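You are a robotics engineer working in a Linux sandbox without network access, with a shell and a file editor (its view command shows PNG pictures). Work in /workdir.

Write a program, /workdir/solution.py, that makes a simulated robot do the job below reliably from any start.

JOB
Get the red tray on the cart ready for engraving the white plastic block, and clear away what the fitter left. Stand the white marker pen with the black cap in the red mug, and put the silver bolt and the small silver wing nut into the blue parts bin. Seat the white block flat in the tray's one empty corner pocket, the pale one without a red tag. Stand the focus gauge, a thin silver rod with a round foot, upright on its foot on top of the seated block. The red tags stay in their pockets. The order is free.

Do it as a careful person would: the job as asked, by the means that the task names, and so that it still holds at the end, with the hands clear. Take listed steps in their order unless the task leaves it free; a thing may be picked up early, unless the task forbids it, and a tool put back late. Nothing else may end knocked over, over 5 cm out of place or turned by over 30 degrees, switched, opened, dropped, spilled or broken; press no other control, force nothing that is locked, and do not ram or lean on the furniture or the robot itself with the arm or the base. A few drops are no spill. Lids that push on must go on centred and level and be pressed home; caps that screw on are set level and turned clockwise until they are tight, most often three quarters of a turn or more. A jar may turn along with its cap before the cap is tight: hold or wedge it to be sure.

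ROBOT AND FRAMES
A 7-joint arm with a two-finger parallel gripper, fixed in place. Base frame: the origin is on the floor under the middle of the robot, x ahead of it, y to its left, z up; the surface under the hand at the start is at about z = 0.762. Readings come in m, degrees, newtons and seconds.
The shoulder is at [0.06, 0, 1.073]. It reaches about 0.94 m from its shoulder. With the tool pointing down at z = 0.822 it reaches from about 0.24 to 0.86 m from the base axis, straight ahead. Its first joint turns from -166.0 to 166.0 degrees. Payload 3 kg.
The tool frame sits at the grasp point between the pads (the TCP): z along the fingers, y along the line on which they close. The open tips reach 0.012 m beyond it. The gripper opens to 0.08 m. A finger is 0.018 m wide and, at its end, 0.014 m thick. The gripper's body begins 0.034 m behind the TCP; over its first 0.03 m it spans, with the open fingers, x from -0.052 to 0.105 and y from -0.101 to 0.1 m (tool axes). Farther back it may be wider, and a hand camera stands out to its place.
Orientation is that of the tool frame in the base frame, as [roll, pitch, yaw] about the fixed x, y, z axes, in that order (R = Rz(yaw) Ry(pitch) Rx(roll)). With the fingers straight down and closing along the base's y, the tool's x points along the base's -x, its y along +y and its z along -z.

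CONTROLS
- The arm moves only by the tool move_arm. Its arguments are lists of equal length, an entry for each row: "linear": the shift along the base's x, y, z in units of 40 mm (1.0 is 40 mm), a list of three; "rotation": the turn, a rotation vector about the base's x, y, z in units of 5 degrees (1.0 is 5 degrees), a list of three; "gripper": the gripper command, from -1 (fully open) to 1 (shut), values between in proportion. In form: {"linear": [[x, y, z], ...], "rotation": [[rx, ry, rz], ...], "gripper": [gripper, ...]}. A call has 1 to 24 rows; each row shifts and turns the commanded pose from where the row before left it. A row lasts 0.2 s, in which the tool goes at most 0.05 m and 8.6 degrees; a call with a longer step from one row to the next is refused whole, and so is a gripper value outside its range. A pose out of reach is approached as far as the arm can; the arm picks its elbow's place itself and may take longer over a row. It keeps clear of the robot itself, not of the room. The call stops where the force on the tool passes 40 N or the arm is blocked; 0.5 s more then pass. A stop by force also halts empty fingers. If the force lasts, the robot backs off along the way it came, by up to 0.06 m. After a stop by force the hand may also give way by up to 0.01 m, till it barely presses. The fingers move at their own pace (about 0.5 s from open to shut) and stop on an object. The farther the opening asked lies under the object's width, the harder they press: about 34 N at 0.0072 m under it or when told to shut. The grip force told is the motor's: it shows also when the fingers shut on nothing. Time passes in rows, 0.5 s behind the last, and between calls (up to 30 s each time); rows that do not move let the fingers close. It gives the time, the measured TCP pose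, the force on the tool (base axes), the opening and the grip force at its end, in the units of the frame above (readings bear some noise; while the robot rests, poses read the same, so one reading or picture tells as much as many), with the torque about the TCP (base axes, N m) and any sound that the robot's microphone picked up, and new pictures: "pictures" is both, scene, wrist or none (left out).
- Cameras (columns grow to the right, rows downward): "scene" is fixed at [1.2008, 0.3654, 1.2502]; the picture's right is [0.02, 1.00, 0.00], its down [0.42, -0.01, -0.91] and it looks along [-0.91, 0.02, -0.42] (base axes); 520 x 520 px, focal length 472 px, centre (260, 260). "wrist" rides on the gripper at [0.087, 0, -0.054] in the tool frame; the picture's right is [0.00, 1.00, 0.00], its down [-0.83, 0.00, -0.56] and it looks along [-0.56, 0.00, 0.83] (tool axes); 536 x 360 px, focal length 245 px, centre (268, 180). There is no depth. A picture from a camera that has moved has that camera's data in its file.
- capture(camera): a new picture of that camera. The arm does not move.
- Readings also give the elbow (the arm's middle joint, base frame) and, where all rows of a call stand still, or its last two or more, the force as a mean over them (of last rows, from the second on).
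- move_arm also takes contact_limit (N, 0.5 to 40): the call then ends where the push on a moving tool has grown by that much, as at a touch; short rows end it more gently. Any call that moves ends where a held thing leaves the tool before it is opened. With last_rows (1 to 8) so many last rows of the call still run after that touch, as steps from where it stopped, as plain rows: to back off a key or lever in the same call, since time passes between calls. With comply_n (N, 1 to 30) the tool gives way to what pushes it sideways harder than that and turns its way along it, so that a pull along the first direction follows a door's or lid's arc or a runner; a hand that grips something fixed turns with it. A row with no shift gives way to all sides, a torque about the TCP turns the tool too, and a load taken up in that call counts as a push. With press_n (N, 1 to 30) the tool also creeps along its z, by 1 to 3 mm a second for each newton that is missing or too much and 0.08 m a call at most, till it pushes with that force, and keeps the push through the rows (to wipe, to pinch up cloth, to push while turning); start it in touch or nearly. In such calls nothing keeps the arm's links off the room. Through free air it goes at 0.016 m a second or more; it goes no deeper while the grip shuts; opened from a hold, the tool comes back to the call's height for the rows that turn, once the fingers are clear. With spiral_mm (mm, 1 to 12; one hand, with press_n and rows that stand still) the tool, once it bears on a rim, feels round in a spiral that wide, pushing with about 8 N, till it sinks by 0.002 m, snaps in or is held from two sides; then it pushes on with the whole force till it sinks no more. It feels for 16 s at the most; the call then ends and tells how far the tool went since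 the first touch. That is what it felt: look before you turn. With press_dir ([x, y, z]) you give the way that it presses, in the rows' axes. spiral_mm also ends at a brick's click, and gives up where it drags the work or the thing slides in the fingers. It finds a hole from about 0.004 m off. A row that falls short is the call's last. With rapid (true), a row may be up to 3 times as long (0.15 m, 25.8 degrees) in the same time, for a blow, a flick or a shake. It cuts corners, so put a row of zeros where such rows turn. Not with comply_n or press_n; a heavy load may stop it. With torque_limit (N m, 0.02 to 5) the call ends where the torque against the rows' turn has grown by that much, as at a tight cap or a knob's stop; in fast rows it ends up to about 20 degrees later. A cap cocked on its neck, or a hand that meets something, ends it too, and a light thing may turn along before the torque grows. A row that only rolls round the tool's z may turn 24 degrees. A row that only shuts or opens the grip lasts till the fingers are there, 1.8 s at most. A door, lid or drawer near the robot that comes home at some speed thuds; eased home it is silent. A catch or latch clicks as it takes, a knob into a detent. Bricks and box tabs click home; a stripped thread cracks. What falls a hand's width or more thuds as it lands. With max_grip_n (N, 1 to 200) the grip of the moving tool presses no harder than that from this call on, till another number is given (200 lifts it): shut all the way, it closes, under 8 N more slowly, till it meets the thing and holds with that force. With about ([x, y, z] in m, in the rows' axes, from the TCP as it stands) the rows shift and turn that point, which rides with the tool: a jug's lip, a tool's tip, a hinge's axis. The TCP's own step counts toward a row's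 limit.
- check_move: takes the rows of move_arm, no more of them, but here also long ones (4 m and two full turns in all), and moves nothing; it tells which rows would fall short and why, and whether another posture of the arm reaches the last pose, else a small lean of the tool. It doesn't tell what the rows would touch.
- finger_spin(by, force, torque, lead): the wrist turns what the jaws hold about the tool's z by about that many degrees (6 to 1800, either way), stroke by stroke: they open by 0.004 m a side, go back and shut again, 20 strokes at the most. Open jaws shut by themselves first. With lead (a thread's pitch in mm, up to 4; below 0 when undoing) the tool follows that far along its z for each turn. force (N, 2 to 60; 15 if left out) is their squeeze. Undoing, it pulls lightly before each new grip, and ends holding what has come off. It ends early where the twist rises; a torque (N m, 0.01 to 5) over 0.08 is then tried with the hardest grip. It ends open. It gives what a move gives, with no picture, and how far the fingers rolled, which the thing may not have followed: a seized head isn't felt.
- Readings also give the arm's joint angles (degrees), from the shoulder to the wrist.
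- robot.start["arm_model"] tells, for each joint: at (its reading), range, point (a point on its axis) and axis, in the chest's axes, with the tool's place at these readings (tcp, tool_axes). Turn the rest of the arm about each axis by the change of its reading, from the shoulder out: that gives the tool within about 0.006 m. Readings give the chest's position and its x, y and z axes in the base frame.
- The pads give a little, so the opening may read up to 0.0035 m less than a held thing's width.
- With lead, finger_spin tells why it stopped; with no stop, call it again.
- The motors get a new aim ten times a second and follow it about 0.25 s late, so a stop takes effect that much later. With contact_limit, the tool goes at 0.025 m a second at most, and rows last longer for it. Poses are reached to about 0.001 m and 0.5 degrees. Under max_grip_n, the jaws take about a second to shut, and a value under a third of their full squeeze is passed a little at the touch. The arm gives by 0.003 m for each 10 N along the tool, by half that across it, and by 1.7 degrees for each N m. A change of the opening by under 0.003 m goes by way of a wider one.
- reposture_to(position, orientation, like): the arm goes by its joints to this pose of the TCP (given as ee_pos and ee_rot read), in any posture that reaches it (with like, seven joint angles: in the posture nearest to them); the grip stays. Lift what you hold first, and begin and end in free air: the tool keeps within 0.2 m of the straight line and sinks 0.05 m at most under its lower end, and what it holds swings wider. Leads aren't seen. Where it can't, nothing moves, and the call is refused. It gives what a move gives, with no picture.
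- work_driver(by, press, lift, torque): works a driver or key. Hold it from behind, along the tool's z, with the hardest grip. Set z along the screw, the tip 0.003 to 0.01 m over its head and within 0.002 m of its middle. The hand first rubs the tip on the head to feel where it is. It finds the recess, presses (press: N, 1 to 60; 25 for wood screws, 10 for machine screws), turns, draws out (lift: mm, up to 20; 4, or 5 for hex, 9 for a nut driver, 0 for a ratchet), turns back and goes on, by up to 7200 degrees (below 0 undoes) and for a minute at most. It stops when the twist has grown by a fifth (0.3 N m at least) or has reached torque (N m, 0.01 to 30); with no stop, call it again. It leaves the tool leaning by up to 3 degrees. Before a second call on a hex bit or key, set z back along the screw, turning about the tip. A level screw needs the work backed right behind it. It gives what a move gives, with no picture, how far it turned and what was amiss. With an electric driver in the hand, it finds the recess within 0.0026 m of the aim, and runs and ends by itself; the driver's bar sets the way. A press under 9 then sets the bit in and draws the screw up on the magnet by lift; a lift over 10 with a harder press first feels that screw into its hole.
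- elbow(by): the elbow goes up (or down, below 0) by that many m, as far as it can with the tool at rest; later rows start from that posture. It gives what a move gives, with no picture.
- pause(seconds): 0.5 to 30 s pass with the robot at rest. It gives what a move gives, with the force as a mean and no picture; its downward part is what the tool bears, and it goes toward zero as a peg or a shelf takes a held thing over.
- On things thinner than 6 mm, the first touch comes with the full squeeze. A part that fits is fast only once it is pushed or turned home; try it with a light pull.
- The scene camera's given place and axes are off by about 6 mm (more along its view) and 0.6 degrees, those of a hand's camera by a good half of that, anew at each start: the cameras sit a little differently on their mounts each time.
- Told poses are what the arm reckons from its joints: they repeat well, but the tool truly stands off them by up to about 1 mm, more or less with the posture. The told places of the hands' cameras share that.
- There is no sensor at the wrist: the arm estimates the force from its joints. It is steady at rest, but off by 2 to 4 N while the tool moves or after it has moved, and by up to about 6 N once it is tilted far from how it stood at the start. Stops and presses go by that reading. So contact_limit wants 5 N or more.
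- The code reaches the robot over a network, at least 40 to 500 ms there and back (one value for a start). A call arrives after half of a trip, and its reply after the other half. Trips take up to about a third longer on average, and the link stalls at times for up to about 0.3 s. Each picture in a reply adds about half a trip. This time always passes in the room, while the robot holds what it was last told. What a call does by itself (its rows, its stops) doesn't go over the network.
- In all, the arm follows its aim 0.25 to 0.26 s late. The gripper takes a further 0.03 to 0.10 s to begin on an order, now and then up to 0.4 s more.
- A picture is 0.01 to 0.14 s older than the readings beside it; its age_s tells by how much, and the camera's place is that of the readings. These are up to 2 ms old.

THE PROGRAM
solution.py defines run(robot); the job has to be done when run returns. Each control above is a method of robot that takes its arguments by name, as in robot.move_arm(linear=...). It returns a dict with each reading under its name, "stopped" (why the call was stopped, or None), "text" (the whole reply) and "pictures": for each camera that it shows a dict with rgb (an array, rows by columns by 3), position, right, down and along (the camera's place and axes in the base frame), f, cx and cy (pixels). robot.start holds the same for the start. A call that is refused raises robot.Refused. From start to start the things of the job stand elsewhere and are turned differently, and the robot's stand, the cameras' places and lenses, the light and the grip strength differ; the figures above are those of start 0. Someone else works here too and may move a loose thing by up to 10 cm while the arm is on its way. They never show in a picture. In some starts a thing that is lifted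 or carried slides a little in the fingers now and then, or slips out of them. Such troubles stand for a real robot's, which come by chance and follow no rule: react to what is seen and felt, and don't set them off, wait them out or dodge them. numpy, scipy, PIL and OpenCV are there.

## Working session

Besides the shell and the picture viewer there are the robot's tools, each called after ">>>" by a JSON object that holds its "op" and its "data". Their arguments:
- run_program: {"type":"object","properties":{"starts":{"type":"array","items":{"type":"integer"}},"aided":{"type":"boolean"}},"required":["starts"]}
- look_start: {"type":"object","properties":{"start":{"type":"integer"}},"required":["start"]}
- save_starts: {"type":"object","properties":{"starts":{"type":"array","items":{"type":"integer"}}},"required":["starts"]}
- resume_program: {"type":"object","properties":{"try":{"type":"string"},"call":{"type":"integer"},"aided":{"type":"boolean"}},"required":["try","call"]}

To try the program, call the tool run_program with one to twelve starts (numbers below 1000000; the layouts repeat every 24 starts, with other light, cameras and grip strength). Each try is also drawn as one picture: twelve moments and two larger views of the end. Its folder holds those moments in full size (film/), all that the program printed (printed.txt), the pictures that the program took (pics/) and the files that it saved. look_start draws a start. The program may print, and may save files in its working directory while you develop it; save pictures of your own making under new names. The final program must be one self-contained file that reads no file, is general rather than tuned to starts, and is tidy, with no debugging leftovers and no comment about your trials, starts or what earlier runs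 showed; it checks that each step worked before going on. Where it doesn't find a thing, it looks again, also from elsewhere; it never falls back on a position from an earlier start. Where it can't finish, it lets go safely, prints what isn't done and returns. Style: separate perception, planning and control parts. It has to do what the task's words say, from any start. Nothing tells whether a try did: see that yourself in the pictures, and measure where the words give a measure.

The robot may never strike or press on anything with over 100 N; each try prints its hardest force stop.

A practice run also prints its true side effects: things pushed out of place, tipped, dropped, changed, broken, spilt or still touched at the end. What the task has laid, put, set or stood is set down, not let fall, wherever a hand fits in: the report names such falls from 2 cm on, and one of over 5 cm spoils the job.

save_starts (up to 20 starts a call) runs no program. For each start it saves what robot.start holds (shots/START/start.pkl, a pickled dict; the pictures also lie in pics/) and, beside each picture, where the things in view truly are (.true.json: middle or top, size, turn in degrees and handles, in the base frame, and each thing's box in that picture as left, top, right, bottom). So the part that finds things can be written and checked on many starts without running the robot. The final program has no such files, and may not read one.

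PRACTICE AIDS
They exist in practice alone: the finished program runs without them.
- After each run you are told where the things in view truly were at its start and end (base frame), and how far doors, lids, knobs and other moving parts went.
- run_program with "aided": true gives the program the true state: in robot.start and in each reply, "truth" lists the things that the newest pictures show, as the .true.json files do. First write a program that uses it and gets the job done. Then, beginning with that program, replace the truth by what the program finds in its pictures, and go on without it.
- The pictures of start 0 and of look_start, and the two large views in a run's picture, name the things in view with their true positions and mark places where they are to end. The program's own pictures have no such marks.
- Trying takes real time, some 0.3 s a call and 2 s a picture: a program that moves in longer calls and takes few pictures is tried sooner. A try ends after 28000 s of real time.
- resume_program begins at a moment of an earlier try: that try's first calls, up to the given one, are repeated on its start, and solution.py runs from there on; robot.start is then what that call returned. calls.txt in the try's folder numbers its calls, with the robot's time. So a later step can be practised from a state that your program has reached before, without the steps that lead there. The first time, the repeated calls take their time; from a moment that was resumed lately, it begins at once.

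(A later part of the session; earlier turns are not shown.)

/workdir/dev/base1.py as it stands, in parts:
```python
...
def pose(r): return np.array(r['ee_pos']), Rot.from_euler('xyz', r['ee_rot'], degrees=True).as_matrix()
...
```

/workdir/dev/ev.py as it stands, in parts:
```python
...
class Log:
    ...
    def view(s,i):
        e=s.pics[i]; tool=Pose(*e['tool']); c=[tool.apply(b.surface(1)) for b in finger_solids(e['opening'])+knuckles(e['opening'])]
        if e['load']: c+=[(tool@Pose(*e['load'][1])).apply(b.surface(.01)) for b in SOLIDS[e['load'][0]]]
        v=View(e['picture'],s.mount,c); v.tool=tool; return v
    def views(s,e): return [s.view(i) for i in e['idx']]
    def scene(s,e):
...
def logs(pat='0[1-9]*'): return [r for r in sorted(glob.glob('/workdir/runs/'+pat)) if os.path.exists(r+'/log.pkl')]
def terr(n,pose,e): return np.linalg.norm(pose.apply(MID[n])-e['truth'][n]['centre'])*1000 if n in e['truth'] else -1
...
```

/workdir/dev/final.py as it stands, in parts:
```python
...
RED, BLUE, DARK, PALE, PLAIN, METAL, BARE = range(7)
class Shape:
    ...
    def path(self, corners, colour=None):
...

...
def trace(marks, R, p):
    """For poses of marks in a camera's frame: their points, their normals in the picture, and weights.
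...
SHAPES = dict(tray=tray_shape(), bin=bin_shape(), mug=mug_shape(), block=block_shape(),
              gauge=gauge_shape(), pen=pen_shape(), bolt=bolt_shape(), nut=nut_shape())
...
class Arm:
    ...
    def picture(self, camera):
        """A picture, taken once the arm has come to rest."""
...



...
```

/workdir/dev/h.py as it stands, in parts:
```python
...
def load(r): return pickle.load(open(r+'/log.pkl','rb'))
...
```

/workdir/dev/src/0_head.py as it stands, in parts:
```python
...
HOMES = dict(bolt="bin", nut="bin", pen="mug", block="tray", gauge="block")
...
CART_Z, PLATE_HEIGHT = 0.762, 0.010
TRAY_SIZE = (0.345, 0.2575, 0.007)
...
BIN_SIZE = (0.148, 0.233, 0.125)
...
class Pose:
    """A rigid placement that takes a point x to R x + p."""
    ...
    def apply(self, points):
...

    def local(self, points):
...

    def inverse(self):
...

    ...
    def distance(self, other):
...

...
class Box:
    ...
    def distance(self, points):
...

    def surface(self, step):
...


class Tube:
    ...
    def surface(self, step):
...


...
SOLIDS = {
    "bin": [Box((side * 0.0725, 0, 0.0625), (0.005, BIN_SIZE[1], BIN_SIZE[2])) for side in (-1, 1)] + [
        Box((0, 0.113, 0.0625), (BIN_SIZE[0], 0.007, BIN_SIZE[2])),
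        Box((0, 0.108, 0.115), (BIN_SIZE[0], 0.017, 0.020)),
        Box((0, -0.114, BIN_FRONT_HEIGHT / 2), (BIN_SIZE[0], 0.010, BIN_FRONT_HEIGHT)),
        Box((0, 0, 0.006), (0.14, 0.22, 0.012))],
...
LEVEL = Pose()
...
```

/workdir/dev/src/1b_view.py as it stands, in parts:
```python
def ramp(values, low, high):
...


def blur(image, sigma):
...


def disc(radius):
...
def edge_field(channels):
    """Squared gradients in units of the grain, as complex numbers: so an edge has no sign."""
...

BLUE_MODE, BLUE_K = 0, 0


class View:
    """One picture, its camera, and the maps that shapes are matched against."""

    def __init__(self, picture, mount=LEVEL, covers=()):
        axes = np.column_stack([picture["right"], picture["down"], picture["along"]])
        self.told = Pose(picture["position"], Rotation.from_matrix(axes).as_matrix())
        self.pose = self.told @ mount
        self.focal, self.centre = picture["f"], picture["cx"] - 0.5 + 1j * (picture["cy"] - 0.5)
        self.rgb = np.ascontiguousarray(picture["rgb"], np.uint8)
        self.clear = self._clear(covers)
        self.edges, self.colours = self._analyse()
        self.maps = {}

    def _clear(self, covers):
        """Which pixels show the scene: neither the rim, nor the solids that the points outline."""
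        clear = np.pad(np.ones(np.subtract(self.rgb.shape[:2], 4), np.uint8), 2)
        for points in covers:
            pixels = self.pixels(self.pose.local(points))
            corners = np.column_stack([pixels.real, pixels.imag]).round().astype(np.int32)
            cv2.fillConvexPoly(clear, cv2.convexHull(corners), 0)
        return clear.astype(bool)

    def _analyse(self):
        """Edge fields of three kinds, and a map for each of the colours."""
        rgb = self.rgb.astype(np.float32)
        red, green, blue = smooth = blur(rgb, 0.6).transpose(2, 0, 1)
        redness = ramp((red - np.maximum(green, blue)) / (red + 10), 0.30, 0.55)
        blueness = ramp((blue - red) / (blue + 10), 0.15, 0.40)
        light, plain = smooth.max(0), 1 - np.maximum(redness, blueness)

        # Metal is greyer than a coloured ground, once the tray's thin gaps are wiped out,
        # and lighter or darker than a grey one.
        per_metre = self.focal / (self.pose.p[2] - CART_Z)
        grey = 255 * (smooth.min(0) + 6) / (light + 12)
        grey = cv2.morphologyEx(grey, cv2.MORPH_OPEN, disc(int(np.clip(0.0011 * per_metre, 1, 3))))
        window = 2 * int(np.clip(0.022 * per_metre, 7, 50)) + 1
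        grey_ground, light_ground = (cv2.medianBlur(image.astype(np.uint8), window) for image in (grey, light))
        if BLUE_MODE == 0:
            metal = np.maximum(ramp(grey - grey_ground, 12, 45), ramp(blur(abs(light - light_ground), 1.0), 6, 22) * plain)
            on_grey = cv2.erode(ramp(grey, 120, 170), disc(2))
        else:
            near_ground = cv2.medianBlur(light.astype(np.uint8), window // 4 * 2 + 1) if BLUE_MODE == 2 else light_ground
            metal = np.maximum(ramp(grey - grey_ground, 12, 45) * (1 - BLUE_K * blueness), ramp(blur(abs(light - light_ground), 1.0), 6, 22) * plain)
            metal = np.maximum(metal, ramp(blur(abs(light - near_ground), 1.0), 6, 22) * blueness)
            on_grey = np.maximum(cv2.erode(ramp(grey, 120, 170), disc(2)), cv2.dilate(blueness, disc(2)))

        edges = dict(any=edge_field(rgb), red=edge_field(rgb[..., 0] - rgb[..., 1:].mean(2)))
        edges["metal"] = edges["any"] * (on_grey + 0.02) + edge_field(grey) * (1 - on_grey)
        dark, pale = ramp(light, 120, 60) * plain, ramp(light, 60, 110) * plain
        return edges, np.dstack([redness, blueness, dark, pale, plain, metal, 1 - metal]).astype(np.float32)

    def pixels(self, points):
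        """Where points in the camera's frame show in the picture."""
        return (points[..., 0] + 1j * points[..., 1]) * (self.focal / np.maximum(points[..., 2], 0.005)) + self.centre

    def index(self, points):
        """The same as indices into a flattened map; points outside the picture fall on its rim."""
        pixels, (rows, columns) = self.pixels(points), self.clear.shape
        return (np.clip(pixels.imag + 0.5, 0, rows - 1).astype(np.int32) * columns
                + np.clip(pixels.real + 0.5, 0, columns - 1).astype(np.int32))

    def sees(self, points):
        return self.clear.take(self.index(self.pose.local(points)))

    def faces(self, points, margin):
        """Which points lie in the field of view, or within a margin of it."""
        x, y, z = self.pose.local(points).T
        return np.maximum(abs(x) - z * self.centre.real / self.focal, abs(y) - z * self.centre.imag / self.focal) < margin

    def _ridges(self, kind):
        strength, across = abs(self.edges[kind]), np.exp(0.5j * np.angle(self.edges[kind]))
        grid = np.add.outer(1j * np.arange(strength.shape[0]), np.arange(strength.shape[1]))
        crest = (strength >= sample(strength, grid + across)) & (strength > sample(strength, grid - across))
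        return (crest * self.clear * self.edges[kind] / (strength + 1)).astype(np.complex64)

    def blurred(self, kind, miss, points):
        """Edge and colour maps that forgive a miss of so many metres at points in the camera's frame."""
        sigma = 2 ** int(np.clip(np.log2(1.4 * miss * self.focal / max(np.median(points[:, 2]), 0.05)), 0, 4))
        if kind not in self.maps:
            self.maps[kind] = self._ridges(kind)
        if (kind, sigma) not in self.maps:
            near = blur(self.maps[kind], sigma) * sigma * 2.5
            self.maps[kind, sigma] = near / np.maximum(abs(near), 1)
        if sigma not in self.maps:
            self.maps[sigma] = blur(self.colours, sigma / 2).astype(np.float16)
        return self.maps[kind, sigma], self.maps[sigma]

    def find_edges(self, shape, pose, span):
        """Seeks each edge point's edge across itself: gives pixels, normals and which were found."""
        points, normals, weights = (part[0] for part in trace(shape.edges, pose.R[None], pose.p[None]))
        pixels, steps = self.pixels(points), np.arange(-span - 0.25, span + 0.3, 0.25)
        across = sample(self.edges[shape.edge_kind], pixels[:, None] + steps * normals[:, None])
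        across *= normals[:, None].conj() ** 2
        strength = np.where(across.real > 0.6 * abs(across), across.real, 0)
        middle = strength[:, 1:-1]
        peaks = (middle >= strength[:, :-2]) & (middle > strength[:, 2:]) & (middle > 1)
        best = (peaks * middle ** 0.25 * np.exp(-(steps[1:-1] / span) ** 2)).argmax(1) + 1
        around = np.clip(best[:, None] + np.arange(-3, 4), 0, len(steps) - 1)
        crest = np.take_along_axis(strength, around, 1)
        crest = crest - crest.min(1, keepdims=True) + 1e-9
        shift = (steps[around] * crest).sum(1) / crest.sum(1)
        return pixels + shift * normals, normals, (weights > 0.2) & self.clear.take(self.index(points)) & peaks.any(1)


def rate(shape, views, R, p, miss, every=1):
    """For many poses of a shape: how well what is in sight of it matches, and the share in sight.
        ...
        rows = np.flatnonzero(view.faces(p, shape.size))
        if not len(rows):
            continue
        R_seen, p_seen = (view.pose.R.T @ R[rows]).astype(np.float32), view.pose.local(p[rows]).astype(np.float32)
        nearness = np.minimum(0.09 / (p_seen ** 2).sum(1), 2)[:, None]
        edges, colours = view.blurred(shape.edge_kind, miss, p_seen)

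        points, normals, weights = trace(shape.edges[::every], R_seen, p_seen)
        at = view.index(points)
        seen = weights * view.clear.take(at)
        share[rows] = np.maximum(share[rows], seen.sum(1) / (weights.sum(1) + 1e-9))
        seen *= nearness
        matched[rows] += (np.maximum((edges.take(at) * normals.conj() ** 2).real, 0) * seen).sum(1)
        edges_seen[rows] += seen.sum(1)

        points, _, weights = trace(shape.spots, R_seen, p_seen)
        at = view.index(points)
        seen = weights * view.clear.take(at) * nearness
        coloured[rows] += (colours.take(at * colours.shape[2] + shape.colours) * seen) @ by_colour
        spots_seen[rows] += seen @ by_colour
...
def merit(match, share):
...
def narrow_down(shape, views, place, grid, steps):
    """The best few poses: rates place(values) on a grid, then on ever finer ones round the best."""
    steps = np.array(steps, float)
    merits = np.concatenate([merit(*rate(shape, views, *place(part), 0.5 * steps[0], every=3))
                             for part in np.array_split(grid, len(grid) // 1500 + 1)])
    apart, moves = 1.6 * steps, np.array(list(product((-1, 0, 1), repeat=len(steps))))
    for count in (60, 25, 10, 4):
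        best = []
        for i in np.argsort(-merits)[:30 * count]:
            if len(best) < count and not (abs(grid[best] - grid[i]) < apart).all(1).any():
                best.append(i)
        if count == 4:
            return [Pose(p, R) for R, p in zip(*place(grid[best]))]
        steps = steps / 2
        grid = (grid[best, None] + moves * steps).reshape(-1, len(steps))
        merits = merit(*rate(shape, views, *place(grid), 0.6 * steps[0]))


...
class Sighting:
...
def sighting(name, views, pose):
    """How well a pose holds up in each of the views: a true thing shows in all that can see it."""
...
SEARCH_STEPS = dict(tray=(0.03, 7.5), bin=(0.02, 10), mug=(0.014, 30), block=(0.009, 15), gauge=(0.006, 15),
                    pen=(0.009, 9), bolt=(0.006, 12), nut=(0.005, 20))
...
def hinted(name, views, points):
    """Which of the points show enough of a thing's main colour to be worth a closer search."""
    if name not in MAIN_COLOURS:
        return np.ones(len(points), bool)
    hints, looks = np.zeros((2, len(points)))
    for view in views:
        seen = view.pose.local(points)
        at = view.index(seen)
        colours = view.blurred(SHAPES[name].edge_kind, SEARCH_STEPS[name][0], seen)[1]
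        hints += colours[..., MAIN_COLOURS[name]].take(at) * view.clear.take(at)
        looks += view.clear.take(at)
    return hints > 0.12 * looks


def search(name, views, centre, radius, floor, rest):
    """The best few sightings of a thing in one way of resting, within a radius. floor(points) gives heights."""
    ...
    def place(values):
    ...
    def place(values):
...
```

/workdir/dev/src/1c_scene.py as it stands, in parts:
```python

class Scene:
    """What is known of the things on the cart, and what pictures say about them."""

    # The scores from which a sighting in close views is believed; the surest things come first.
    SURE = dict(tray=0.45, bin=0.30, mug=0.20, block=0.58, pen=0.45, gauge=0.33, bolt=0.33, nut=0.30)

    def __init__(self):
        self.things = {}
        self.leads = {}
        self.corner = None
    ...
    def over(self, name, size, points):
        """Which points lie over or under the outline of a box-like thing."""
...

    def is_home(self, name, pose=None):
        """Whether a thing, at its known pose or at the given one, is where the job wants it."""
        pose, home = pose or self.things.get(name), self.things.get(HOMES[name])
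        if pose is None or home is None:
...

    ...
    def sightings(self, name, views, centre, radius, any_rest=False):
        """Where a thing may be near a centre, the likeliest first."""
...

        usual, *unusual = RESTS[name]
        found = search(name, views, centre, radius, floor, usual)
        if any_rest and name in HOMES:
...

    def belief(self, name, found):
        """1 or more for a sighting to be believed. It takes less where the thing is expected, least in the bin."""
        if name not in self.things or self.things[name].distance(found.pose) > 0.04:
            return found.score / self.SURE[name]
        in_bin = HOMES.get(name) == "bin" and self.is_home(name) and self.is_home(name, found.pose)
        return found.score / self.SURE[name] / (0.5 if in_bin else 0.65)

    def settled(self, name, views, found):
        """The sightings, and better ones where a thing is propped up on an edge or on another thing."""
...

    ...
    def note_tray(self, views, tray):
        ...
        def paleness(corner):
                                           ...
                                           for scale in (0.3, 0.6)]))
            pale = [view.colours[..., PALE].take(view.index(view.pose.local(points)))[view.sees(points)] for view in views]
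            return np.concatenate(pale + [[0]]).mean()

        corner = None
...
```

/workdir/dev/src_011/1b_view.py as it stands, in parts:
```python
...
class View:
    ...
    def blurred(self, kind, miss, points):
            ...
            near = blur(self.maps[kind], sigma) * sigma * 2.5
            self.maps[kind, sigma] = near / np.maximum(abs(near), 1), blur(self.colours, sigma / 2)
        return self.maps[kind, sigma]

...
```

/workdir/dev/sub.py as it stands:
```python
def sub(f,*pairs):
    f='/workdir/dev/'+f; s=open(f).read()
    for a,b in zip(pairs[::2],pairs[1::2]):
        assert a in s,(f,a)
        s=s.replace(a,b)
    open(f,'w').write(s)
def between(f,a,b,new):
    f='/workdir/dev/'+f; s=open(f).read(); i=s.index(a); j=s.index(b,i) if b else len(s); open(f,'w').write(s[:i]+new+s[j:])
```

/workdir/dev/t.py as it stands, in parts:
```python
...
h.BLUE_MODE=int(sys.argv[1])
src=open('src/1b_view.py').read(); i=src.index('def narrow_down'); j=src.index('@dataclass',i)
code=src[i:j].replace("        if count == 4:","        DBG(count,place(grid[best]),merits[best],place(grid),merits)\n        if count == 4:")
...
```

```bash
cd /workdir/dev; export OMP_NUM_THREADS=1 OPENBLAS_NUM_THREADS=1; python - <<'EOF'
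from sub import *
between('src/1b_view.py','BLUE_MODE, BLUE_K','    def pixels','''class View:
    """One picture, its camera, and the maps that shapes are matched against."""

    def __init__(self, picture, mount=LEVEL, covers=()):
        axes = np.column_stack([picture["right"], picture["down"], picture["along"]])
        self.told = Pose(picture["position"], Rotation.from_matrix(axes).as_matrix())
        self.pose = self.told @ mount
        self.focal, self.centre = picture["f"], picture["cx"] - 0.5 + 1j * (picture["cy"] - 0.5)
        self.edges, self.colours = self._analyse(np.asarray(picture["rgb"], np.float32))
        self.maps = {}

        # How far each pixel sees: not at all on the rim, nor on the solids that the covers' points outline.
        self.depth = np.pad(np.full(np.subtract(self.colours.shape[:2], 4), 9, np.float32), 2, constant_values=-9)
        for points in covers:
            pixels = self.pixels(self.pose.local(points))
            corners = np.column_stack([pixels.real, pixels.imag]).round().astype(np.int32)
            cv2.fillConvexPoly(self.depth, cv2.convexHull(corners), -9)

    def _analyse(self, rgb):
        """Edge fields of three kinds, and a map for each of the colours."""
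        red, green, blue = smooth = blur(rgb, 0.6).transpose(2, 0, 1)
        redness = ramp((red - np.maximum(green, blue)) / (red + 10), 0.30, 0.55)
        blueness = ramp((blue - red) / (blue + 10), 0.15, 0.40)
        light, plain = smooth.max(0), 1 - np.maximum(redness, blueness)
        per_metre = self.focal / (self.pose.p[2] - CART_Z)

        def over_ground(image, reach):
            return image - cv2.medianBlur(image.astype(np.uint8), 2 * int(np.clip(reach * per_metre, 4, 50)) + 1)

        # Metal is greyer than a coloured ground, once the tray's thin gaps are wiped out.
        # It mirrors a grey or blue ground, and shows there as lighter or darker.
        grey = 255 * (smooth.min(0) + 6) / (light + 12)
        grey = cv2.morphologyEx(grey, cv2.MORPH_OPEN, disc(int(np.clip(0.0011 * per_metre, 1, 3))))
        metal = np.max([ramp(over_ground(grey, 0.022), 12, 45)] + [
            ramp(blur(abs(over_ground(light, reach)), 1.0), 6, 22) * ground
            for reach, ground in ((0.022, plain), (0.011, blueness))], 0)
        mirrored = np.maximum(cv2.erode(ramp(grey, 120, 170), disc(2)), cv2.dilate(blueness, disc(2)))

        edges = dict(any=edge_field(rgb), red=edge_field(rgb[..., 0] - rgb[..., 1:].mean(2)))
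        edges["metal"] = edges["any"] * (mirrored + 0.02) + edge_field(grey) * (1 - mirrored)
        dark, pale = ramp(light, 120, 60) * plain, ramp(light, 60, 110) * plain
        return edges, (255 * np.dstack([redness, blueness, dark, pale, plain, metal, 1 - metal])).astype(np.uint8)

    def shade(self, points):
        """Puts out of sight what lies behind a surface that is given by close-set points."""
        seen, nearest = self.pose.local(points), np.full_like(self.depth, 9)
        np.minimum.at(nearest.reshape(-1), self.index(seen), np.maximum(seen[:, 2], 0) + 0.015)
        self.depth = np.minimum(self.depth, cv2.erode(nearest, disc(2)))

''')
between('src/1b_view.py','    def index','    def faces','''    def index(self, points):
        """The same as indices into a flattened map; points outside the picture fall on its rim."""
        pixels, (rows, columns) = self.pixels(points), self.depth.shape
        return (np.clip(pixels.imag + 0.5, 0, rows - 1).astype(np.int32) * columns
                + np.clip(pixels.real + 0.5, 0, columns - 1).astype(np.int32))

    def locate(self, points):
        """For points in the camera's frame: their indices, and whether they are in sight."""
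        at = self.index(points)
        return at, points[..., 2] < self.depth.take(at)

''')
sub('src/1b_view.py','crest * self.clear * self','crest * (self.depth > 0) * self',
'''            self.maps[kind] = self._ridges(kind)''','''            self.maps = {kind: self._ridges(kind)}''',
'''            self.maps[kind, sigma] = near / np.maximum(abs(near), 1)
        if sigma not in self.maps:
            self.maps[sigma] = blur(self.colours, sigma / 2).astype(np.float16)
        return self.maps[kind, sigma], self.maps[sigma]''','''            self.maps[kind, sigma] = near / np.maximum(abs(near), 1), blur(self.colours, sigma / 2)
        return self.maps[kind, sigma]''',
'''        if (kind, sigma) not in self.maps:''','''        if (kind, sigma) not in self.maps:''',
'(weights > 0.2) & self.clear.take(self.index(points)) & peaks','(weights > 0.2) & self.locate(points)[1] & peaks',
'''        at = view.index(points)
        seen = weights * view.clear.take(at)
''','''        at, in_sight = view.locate(points)
        seen = weights * in_sight
''','''        at = view.index(points)
        seen = weights * view.clear.take(at) * nearness
        coloured[rows] += (colours.take(at * colours.shape[2] + shape.colours) * seen) @ by_colour
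''','''        at, in_sight = view.locate(points)
        seen = weights * in_sight * nearness
        coloured[rows] += (colours.take(at * colours.shape[2] + shape.colours) * seen) @ by_colour / 255
''','''        at = view.index(seen)
        colours =''','''        at, in_sight = view.locate(seen)
        colours =''','''.take(at) * view.clear.take(at)
        looks += view.clear.take(at)''','''.take(at) * in_sight / 255
        looks += in_sight''',
'''    merits = np.concatenate([merit(*rate(shape, views, *place(part), 0.5 * steps[0], every=3))
                             for part in np.array_split(grid, len(grid) // 1500 + 1)])
''','''    merits = merits_of(grid, 0.5 * steps[0], every=3)
''','''merits = merit(*rate(shape, views, *place(grid), 0.6 * steps[0]))''','''merits = merits_of(grid, 0.6 * steps[0], every=1)''',
'''    steps = np.array(steps, float)
''','''    def merits_of(values, miss, every):
        return np.concatenate([merit(*rate(shape, views, *place(part), miss, every))
                               for part in np.array_split(values, len(values) // (400 * every) + 1)])

    steps = np.array(steps, float)
''')
sub('src/1c_scene.py','''            pale = [view.colours[..., PALE].take(view.index(view.pose.local(points)))[view.sees(points)] for view in views]
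            return np.concatenate(pale + [[0]]).mean()
''','''            pale = [0.0]
            for view in views:
                at, in_sight = view.locate(view.pose.local(points))
                pale.extend(view.colours[..., PALE].take(at[in_sight]) / 255)
            return np.mean(pale)
''','''    def is_home(self''','''    def shade(self, views, name):
        """Puts out of sight what the bin and the mug hide, for seeking a thing."""
        for view, tall in product(views, {"bin", "mug"} & self.things.keys() - {name}):
            view.shade(self.things[tall].apply(WALLS[tall]))

    def is_home(self''',
'''        found = search(name, views, centre, radius, floor, usual)''','''        self.shade(views, name)
        found = search(name, views, centre, radius, floor, usual)''',
'''class Scene:
''','''WALLS = dict(bin=surface(SOLIDS["bin"][:-1], 0.003), mug=surface(SOLIDS["mug"], 0.003))


class Scene:
''')
between('src/1c_scene.py','    def belief','    def settled','''    def belief(self, name, found):
        """1 or more for a sighting to be believed. It takes less where the thing is expected."""
        in_bin = HOMES.get(name) == "bin" and self.is_home(name) and self.is_home(name, found.pose)
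        expected = name in self.things and self.things[name].distance(found.pose) < (0.07 if in_bin else 0.04)
        return found.score / self.SURE[name] / (0.65 if expected else 1)

''')
sub('ev.py',"v.tool=tool; return v","v.tool=tool; v.rgb=e['picture']['rgb']; return v")
EOF
cat > cands.py <<'EOF'
# collects true and false candidates with the per-mark evidence
from ev import *
from multiprocessing import Pool
def marks(n,V,P):
    sh=SHAPES[n]; out=[]
    for v in V:
        q=v.pose.inverse()@P; R,p=q.R[None].astype('f4'),q.p[None].astype('f4'); E,C=v.blurred(sh.edge_kind,SEARCH_STEPS[n][0]/8,p)
        pt,N,w=trace(sh.edges,R,p); at,ok=v.locate(pt); pt2,_,w2=trace(sh.spots,R,p); at2,ok2=v.locate(pt2)
        out.append((np.linalg.norm(p),np.maximum((E.take(at)*N.conj()**2).real,0)[0],w[0],ok[0],(C.take(at2*7+sh.colours)/255)[0],(w2*ok2)[0]))
    return out
def job(r):
    L=Log(r); out=[]; f=r+'/cands.pkl'
    if os.path.exists(f) and 'redo' not in sys.argv: return
    swept=0
    for i,e in enumerate(L.events):
        if e['kind']!='inspect' or e['name'] not in HOMES or L.pics[e['idx'][0]]['load']: continue
        inside=e['name'] in e['truth'] and np.hypot(*(np.array(e['truth'][e['name']]['centre'])-e['centre'])[:2])<.06
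        swept+=not inside
        if not inside and swept>20: continue
        S=L.scene(e); V=L.views(e)
        for n in ([e['name']] if inside else ['gauge','bolt','nut']+['pen','block']*(i%3==0)):
            if n not in e['truth']: continue
            F=S.sightings(n,V,e['centre'],.13 if inside else .08,True)
            if not F: continue
            F=sorted(S.settled(n,V,F),key=lambda f:-f.score)[:10]
            for k in F: out.append(dict(n=n,id=f'{L.name[1:3]}s{L.name.split("start")[1]}:{i}',inside=inside,pose=(k.pose.p,k.pose.R),score=k.score,factor=k.score/max(sighting(n,V,k.pose).score,1e-6),err=terr(n,k.pose,e),off=np.hypot(*(k.pose.p-e['centre'])[:2]),
                where='bin' if S.over('bin',BIN_SIZE,k.pose.p) else 'home' if S.is_home(n,k.pose) else 'tray' if S.over('tray',TRAY_SIZE,k.pose.p) else 'cart',marks=marks(n,V,k.pose)))
    pickle.dump(out,open(f,'wb'))
if __name__=='__main__':
    with Pool(2) as p: p.map(job,logs(sys.argv[1])[::-1],1)
EOF
time python cands.py '01[012]*'
```

```text
real	4m41.884s
user	8m49.732s
sys	0m0.679s
```

```bash
cd /workdir/dev; export OMP_NUM_THREADS=1 OPENBLAS_NUM_THREADS=1; ls ../runs/*/cands.pkl | wc -l; cat > score.py <<'EOF'
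from ev import *
C=sum((pickle.load(open(f,'rb')) for f in sorted(glob.glob('/workdir/runs/*/cands.pkl'))),[])
def groups(n,mode):
    sh=SHAPES[n]
    if mode=='one': return np.zeros(len(sh.edges),int)
    main={'gauge':2,'nut':2}.get(n,0)
    if mode=='dir3': return abs(sh.edges[:,1]).argmax(1)
    if mode=='dir2': return (abs(sh.edges[:,1,main])>.7).astype(int)
    x=sh.edges[:,0,{'gauge':2}.get(n,0)]
    if mode=='pos3': return np.minimum(((x-x.min())/np.ptp(x)*3).astype(int),2)
    if mode=='pos3dir2': return np.minimum(((x-x.min())/np.ptp(x)*3).astype(int),2)*2+(abs(sh.edges[:,1,main])>.7)
def score(c,G,equal=0,cw=.15,cp=1.5,pw=0):
    sh=SHAPES[c['n']]; M=[];S=[];D=[]
    for d,e,w,ok,col,w2 in c['marks']:
        near=min(.09/d**2,2); s=w*ok*near; m=np.bincount(G,e*s); t=np.bincount(G,s)
        if G.max()==0: edge=m[0]/(t[0]+.3)
        else:
            base=m.sum()/(t.sum()+.3); r=(m+.5*base)/(t+.5)+.03; wt=(t+1e-6)**(1-equal); edge=np.exp(np.average(np.log(r),weights=wt))-.03
        K=np.unique(sh.colours); cc=[((col*w2*near)[sh.colours==k].sum()+.05)/((w2*near)[sh.colours==k].sum()+.1) for k in K]
        M.append(max(edge,0)*(cw+(1-cw)*np.prod(cc)**(1/min(len(K),cp)))); S.append((w*ok).sum()/w.sum()); D.append(d)
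    M,S,D=map(np.array,(M,S,D)); W=(S/D)**2+1e-9
    m=np.exp(np.average(np.log(M+.02),weights=W))-.02 if pw==0 else np.average((M+.02)**pw,weights=W)**(1/pw)-.02
    return c['factor']*m*(.3+.7*S.max())
def report(n,mode,verbose=0,**k):
    G=groups(n,mode); T={};F={}
    for c in C:
        if c['n']!=n: continue
        s=score(c,G,**k)
        if c['err']<8 and c['inside']: T.setdefault(c['where'],{}); T[c['where']][c['id']]=max(s,T[c['where']].get(c['id'],0))
        elif c['err']>35: w='bin' if c['where']=='bin' else 'out'; F.setdefault(w,{}); F[w][c['id']]=max(s,F[w].get(c['id'],0))
    ref=np.median([s for w in T.values() for s in w.values()]) if not verbose else 1
    fmt=lambda d,sg,k:' '.join(f'{d[i]/ref:.2f}'+(f'@{i}' if verbose else '') for i in sorted(d,key=lambda i:sg*d[i])[:k])
    print(f'{n} {mode} {k} ref {ref:.2f} |',' | '.join(f'{w}({len(d)}) {fmt(d,1,3)}' for w,d in T.items()),'|| FALSE',' | '.join(f'{w}({len(d)}) {fmt(d,-1,5)}' for w,d in F.items()))
if __name__=='__main__':
    for n in('gauge','bolt','nut','pen','block'): report(n,'one',1)
    for n in('gauge','bolt','nut'):
        for mode,k in(('one',{}),('dir3',{}),('dir2',dict(equal=1)),('pos3',dict(equal=1)),('pos3dir2',{}),('pos3dir2',dict(equal=1)),('one',dict(cw=0,cp=1)),('one',dict(pw=-2))): report(n,mode,**k)
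EOF
python score.py
```

```text
10
gauge one {} ref 1.00 | cart(22) 0.36@11s11:9 0.38@12s46:63 0.43@12s43:13 | home(10) 0.30@12s46:72 0.32@11s21:64 0.34@12s37:76 | tray(2) 0.27@10s9:65 0.33@10s9:64 || FALSE out(97) 0.35@12s37:27 0.32@10s0:17 0.29@10s9:64 0.28@10s0:24 0.27@12s42:27 | bin(15) 0.30@12s37:28 0.26@11s11:37 0.25@11s20:70 0.25@11s11:40 0.24@12s42:27
bolt one {} ref 1.00 | tray(10) 0.35@11s17:6 0.37@11s20:6 0.38@11s21:6 | bin(12) 0.27@12s46:16 0.28@11s11:24 0.30@12s37:16 | cart(1) 0.34@12s43:15 || FALSE bin(25) 0.33@12s43:24 0.32@12s37:27 0.31@12s43:15 0.31@11s21:16 0.30@11s17:22 | out(100) 0.37@11s11:5 0.31@11s11:39 0.31@10s0:17 0.30@11s17:22 0.29@11s21:6
nut one {} ref 1.00 | tray(10) 0.35@12s42:7 0.38@11s11:15 0.38@12s37:7 | bin(11) 0.23@11s11:36 0.24@12s37:25 0.26@11s11:34 | cart(5) 0.26@12s46:30 0.33@12s46:37 0.36@12s46:24 || FALSE out(101) 0.25@12s42:27 0.25@10s0:47 0.23@12s37:25 0.23@10s0:36 0.22@10s0:17 | bin(36) 0.30@10s9:26 0.27@10s9:17 0.26@11s17:21 0.25@11s20:67 0.25@12s46:37
pen one {} ref 1.00 | tray(11) 0.52@12s42:4 0.61@12s37:4 0.63@12s42:50 | home(10) 0.50@12s46:47 0.52@10s0:57 0.53@11s20:47 || FALSE out(44) 0.36@11s21:4 0.34@10s9:4 0.34@12s43:4 0.33@10s0:4 0.32@11s20:4 | bin(1) 0.05@11s17:21
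block one {} ref 1.00 | cart(13) 0.64@12s43:57 0.67@10s9:42 0.68@12s43:3 | home(10) 0.76@12s37:67 0.80@11s11:76 0.80@12s46:58 | tray(3) 0.57@12s46:58 0.60@12s42:72 0.61@11s21:55 || FALSE out(48) 0.52@10s0:24 0.48@10s0:63 0.45@11s11:45 0.44@11s20:63 0.43@12s37:33 | bin(1) 0.08@11s17:21
gauge one {} ref 0.44 | cart(22) 0.81 0.85 0.96 | home(10) 0.69 0.72 0.77 | tray(2) 0.60 0.74 || FALSE out(97) 0.80 0.72 0.65 0.64 0.62 | bin(15) 0.68 0.58 0.56 0.55 0.55
gauge dir3 {} ref 0.44 | cart(22) 0.79 0.81 0.97 | home(10) 0.68 0.72 0.76 | tray(2) 0.57 0.70 || FALSE out(97) 0.59 0.56 0.50 0.50 0.49 | bin(15) 0.52 0.50 0.47 0.47 0.46
gauge dir2 {'equal': 1} ref 0.45 | cart(22) 0.74 0.78 0.95 | home(10) 0.65 0.70 0.73 | tray(2) 0.54 0.66 || FALSE out(97) 0.56 0.55 0.50 0.50 0.48 | bin(15) 0.59 0.54 0.53 0.43 0.42
gauge pos3 {'equal': 1} ref 0.45 | cart(22) 0.88 0.89 0.90 | home(10) 0.61 0.66 0.70 | tray(2) 0.64 0.78 || FALSE out(97) 0.85 0.79 0.69 0.66 0.65 | bin(15) 0.74 0.60 0.60 0.60 0.59
gauge pos3dir2 {} ref 0.44 | cart(22) 0.75 0.77 0.96 | home(10) 0.67 0.72 0.75 | tray(2) 0.55 0.70 || FALSE out(97) 0.54 0.52 0.47 0.46 0.45 | bin(15) 0.54 0.48 0.47 0.44 0.43
gauge pos3dir2 {'equal': 1} ref 0.44 | cart(22) 0.75 0.80 0.93 | home(10) 0.64 0.69 0.73 | tray(2) 0.55 0.70 || FALSE out(97) 0.62 0.57 0.50 0.49 0.49 | bin(15) 0.64 0.56 0.54 0.48 0.45
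gauge one {'cw': 0, 'cp': 1} ref 0.39 | cart(22) 0.74 0.91 0.97 | home(10) 0.48 0.49 0.60 | tray(2) 0.53 0.75 || FALSE out(97) 0.84 0.74 0.71 0.67 0.66 | bin(15) 0.73 0.59 0.56 0.53 0.51
gauge one {'pw': -2} ref 0.43 | cart(22) 0.83 0.84 0.96 | home(10) 0.67 0.68 0.78 | tray(2) 0.60 0.75 || FALSE out(97) 0.81 0.66 0.65 0.65 0.63 | bin(15) 0.67 0.59 0.56 0.55 0.55
bolt one {} ref 0.37 | tray(10) 0.96 1.00 1.04 | bin(12) 0.73 0.76 0.80 | cart(1) 0.91 || FALSE bin(25) 0.90 0.87 0.85 0.83 0.81 | out(100) 0.99 0.85 0.83 0.81 0.79
bolt dir3 {} ref 0.35 | tray(10) 0.97 1.00 1.08 | bin(12) 0.69 0.77 0.81 | cart(1) 0.86 || FALSE bin(25) 0.88 0.86 0.84 0.81 0.79 | out(100) 0.81 0.72 0.70 0.70 0.68
bolt dir2 {'equal': 1} ref 0.34 | tray(10) 0.99 1.01 1.07 | bin(12) 0.59 0.75 0.76 | cart(1) 0.79 || FALSE bin(25) 0.68 0.67 0.67 0.67 0.65 | out(100) 0.82 0.71 0.66 0.65 0.64
bolt pos3 {'equal': 1} ref 0.38 | tray(10) 0.94 1.00 1.07 | bin(12) 0.74 0.77 0.81 | cart(1) 0.94 || FALSE bin(25) 0.73 0.61 0.60 0.59 0.58 | out(100) 1.06 0.87 0.86 0.85 0.83
bolt pos3dir2 {} ref 0.35 | tray(10) 0.96 1.00 1.03 | bin(12) 0.67 0.76 0.80 | cart(1) 0.84 || FALSE bin(25) 0.80 0.77 0.75 0.75 0.73 | out(100) 0.78 0.70 0.67 0.67 0.67
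bolt pos3dir2 {'equal': 1} ref 0.34 | tray(10) 1.00 1.00 1.00 | bin(12) 0.70 0.81 0.82 | cart(1) 0.81 || FALSE bin(25) 0.67 0.62 0.58 0.58 0.57 | out(100) 0.87 0.84 0.74 0.72 0.71
bolt one {'cw': 0, 'cp': 1} ref 0.34 | tray(10) 0.89 1.00 1.02 | bin(12) 0.66 0.67 0.70 | cart(1) 0.82 || FALSE bin(25) 0.77 0.70 0.70 0.67 0.66 | out(100) 0.87 0.76 0.75 0.73 0.72
bolt one {'pw': -2} ref 0.37 | tray(10) 0.92 1.00 1.03 | bin(12) 0.62 0.73 0.77 | cart(1) 0.89 || FALSE bin(25) 0.85 0.83 0.83 0.80 0.78 | out(100) 0.90 0.86 0.79 0.78 0.78
nut one {} ref 0.37 | tray(10) 0.94 1.03 1.04 | bin(11) 0.63 0.66 0.71 | cart(5) 0.70 0.89 0.99 || FALSE out(101) 0.69 0.69 0.63 0.63 0.60 | bin(36) 0.81 0.72 0.70 0.67 0.67
nut dir3 {} ref 0.36 | tray(10) 0.93 1.01 1.03 | bin(11) 0.57 0.64 0.66 | cart(5) 0.65 0.88 0.99 || FALSE out(101) 0.64 0.58 0.57 0.56 0.55 | bin(36) 0.81 0.72 0.67 0.64 0.63
nut dir2 {'equal': 1} ref 0.36 | tray(10) 0.96 1.04 1.04 | bin(11) 0.62 0.62 0.70 | cart(5) 0.54 0.78 0.91 || FALSE out(101) 0.70 0.65 0.65 0.65 0.59 | bin(36) 0.67 0.65 0.56 0.54 0.54
nut pos3 {'equal': 1} ref 0.35 | tray(10) 0.96 0.97 1.00 | bin(11) 0.55 0.67 0.68 | cart(5) 0.73 0.93 1.04 || FALSE out(101) 0.76 0.74 0.71 0.66 0.62 | bin(36) 0.73 0.66 0.62 0.59 0.58
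nut pos3dir2 {} ref 0.34 | tray(10) 0.94 1.01 1.02 | bin(11) 0.53 0.64 0.66 | cart(5) 0.58 0.88 0.99 || FALSE out(101) 0.64 0.64 0.57 0.54 0.53 | bin(36) 0.69 0.66 0.60 0.59 0.57
nut pos3dir2 {'equal': 1} ref 0.30 | tray(10) 0.92 0.99 1.01 | bin(11) 0.48 0.56 0.64 | cart(5) 0.58 0.97 1.07 || FALSE out(101) 0.66 0.66 0.64 0.58 0.57 | bin(36) 0.76 0.68 0.61 0.60 0.58
nut one {'cw': 0, 'cp': 1} ref 0.32 | tray(10) 0.97 1.03 1.07 | bin(11) 0.50 0.58 0.64 | cart(5) 0.70 0.90 1.00 || FALSE out(101) 0.77 0.73 0.70 0.59 0.56 | bin(36) 0.73 0.63 0.62 0.60 0.59
nut one {'pw': -2} ref 0.36 | tray(10) 0.91 1.01 1.04 | bin(11) 0.63 0.66 0.72 | cart(5) 0.65 0.90 0.99 || FALSE out(101) 0.70 0.69 0.64 0.64 0.59 | bin(36) 0.71 0.68 0.68 0.67 0.66
```

```bash
cd /workdir/dev; export OMP_NUM_THREADS=1 OPENBLAS_NUM_THREADS=1; cat > t.py <<'EOF'
import score as s
from score import *
BIN={}
for r in logs('01[012]*'):
    L=Log(r); BIN[f'{L.name[1:3]}s{L.name.split("start")[1]}']=Pose(*[e for e in L.events if e['kind']=='inspect'][-1]['things']['bin'])
g0=s.groups
def groups(n,mode):
    if mode!='d3p3': return g0(n,mode)
    x=SHAPES[n].edges[:,0]; x=x[:,np.ptp(x,axis=0).argmax()]
    return np.unique(g0(n,'dir3')*3+np.minimum(((x-x.min())/np.ptp(x)*3).astype(int),2),return_inverse=True)[1]
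s.groups=groups
s.C[:]=[c for c in s.C if not(c['where']=='bin' and BIN[c['id'].split(':')[0]].local(c['pose'][0])[1]>.005)]
for n in('gauge','bolt','nut','pen','block'):
    for m in('dir3','d3p3'): report(n,m,1)
EOF
python t.py
```

```text
gauge dir3 {} ref 1.00 | cart(22) 0.35@12s46:63 0.36@11s11:9 0.43@12s43:13 | home(10) 0.30@12s46:72 0.32@11s21:64 0.33@12s37:76 | tray(2) 0.25@10s9:65 0.31@10s9:64 || FALSE out(97) 0.26@10s9:64 0.25@10s0:17 0.22@11s11:39 0.22@10s9:65 0.22@12s43:13 | bin(8) 0.22@11s11:37 0.21@11s11:40 0.20@11s17:21 0.18@12s42:27 0.18@11s20:65
gauge d3p3 {} ref 1.00 | cart(22) 0.33@12s46:63 0.34@11s11:9 0.42@12s43:13 | home(10) 0.29@12s46:72 0.31@11s21:64 0.32@12s37:76 | tray(2) 0.24@10s9:65 0.30@10s9:64 || FALSE out(97) 0.23@10s9:64 0.22@10s0:17 0.22@12s37:27 0.20@11s11:43 0.19@12s43:13 | bin(8) 0.21@11s11:37 0.19@11s11:40 0.16@12s42:27 0.16@11s17:21 0.15@11s20:65
bolt dir3 {} ref 1.00 | tray(10) 0.34@11s17:6 0.35@11s20:6 0.38@11s21:6 | bin(12) 0.24@12s46:16 0.27@11s11:24 0.28@12s37:16 | cart(1) 0.30@12s43:15 || FALSE out(100) 0.29@11s21:6 0.25@11s20:67 0.25@10s0:16 0.25@10s0:24 0.24@10s0:17 | bin(3) 0.21@12s42:16 0.15@10s0:20 0.13@11s20:65
bolt d3p3 {} ref 1.00 | tray(10) 0.34@11s17:6 0.35@11s20:6 0.36@11s21:6 | bin(12) 0.24@12s46:16 0.26@11s11:24 0.28@12s37:16 | cart(1) 0.29@12s43:15 || FALSE out(100) 0.27@11s21:6 0.25@11s20:67 0.24@10s0:16 0.23@11s11:5 0.23@10s0:24 | bin(3) 0.20@12s42:16 0.15@10s0:20 0.14@11s20:65
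nut dir3 {} ref 1.00 | tray(10) 0.34@12s42:7 0.37@12s37:7 0.37@11s11:15 | bin(11) 0.21@11s11:36 0.23@12s37:25 0.24@11s11:34 | cart(5) 0.24@12s46:30 0.32@12s46:37 0.36@12s46:24 || FALSE out(101) 0.23@10s0:36 0.21@12s42:27 0.21@10s0:17 0.20@10s0:35 0.20@10s0:47 | bin(19) 0.22@11s11:6 0.21@12s46:37 0.19@10s0:17 0.19@11s17:31 0.19@11s11:40
nut d3p3 {} ref 1.00 | tray(10) 0.32@12s42:7 0.35@11s11:15 0.35@12s37:7 | bin(11) 0.18@11s11:36 0.22@12s37:25 0.22@11s11:34 | cart(5) 0.20@12s46:30 0.30@12s46:37 0.34@12s46:24 || FALSE out(101) 0.22@10s0:36 0.20@12s42:27 0.20@10s0:47 0.19@11s11:43 0.18@12s37:25 | bin(19) 0.20@12s46:37 0.18@12s46:24 0.18@10s0:17 0.16@11s20:25 0.16@12s46:30
pen dir3 {} ref 1.00 | tray(11) 0.51@12s42:4 0.61@12s37:4 0.62@12s42:50 | home(10) 0.49@12s46:47 0.52@10s0:57 0.52@11s20:47 || FALSE out(44) 0.35@11s21:4 0.33@10s9:4 0.33@12s43:4 0.33@10s0:4 0.30@12s42:50
pen d3p3 {} ref 1.00 | tray(11) 0.51@12s42:4 0.61@12s37:4 0.62@12s42:50 | home(10) 0.48@12s46:47 0.50@11s20:47 0.51@10s0:57 || FALSE out(44) 0.30@11s21:4 0.28@11s20:4 0.27@12s43:4 0.27@10s9:4 0.27@12s37:4
block dir3 {} ref 1.00 | cart(13) 0.64@12s43:57 0.66@10s9:42 0.68@12s43:3 | home(10) 0.75@12s37:67 0.79@11s11:76 0.80@12s46:58 | tray(3) 0.56@12s46:58 0.58@12s42:72 0.60@11s21:55 || FALSE out(48) 0.50@10s0:24 0.46@10s0:63 0.44@11s11:45 0.43@11s20:63 0.41@12s37:33
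block d3p3 {} ref 1.00 | cart(13) 0.63@12s43:57 0.65@10s9:42 0.68@12s43:3 | home(10) 0.75@12s37:67 0.79@11s11:76 0.80@12s46:58 | tray(3) 0.54@12s42:72 0.56@12s46:58 0.59@11s21:55 || FALSE out(48) 0.44@10s0:63 0.42@10s0:24 0.38@10s9:42 0.37@11s11:45 0.36@12s37:33
```

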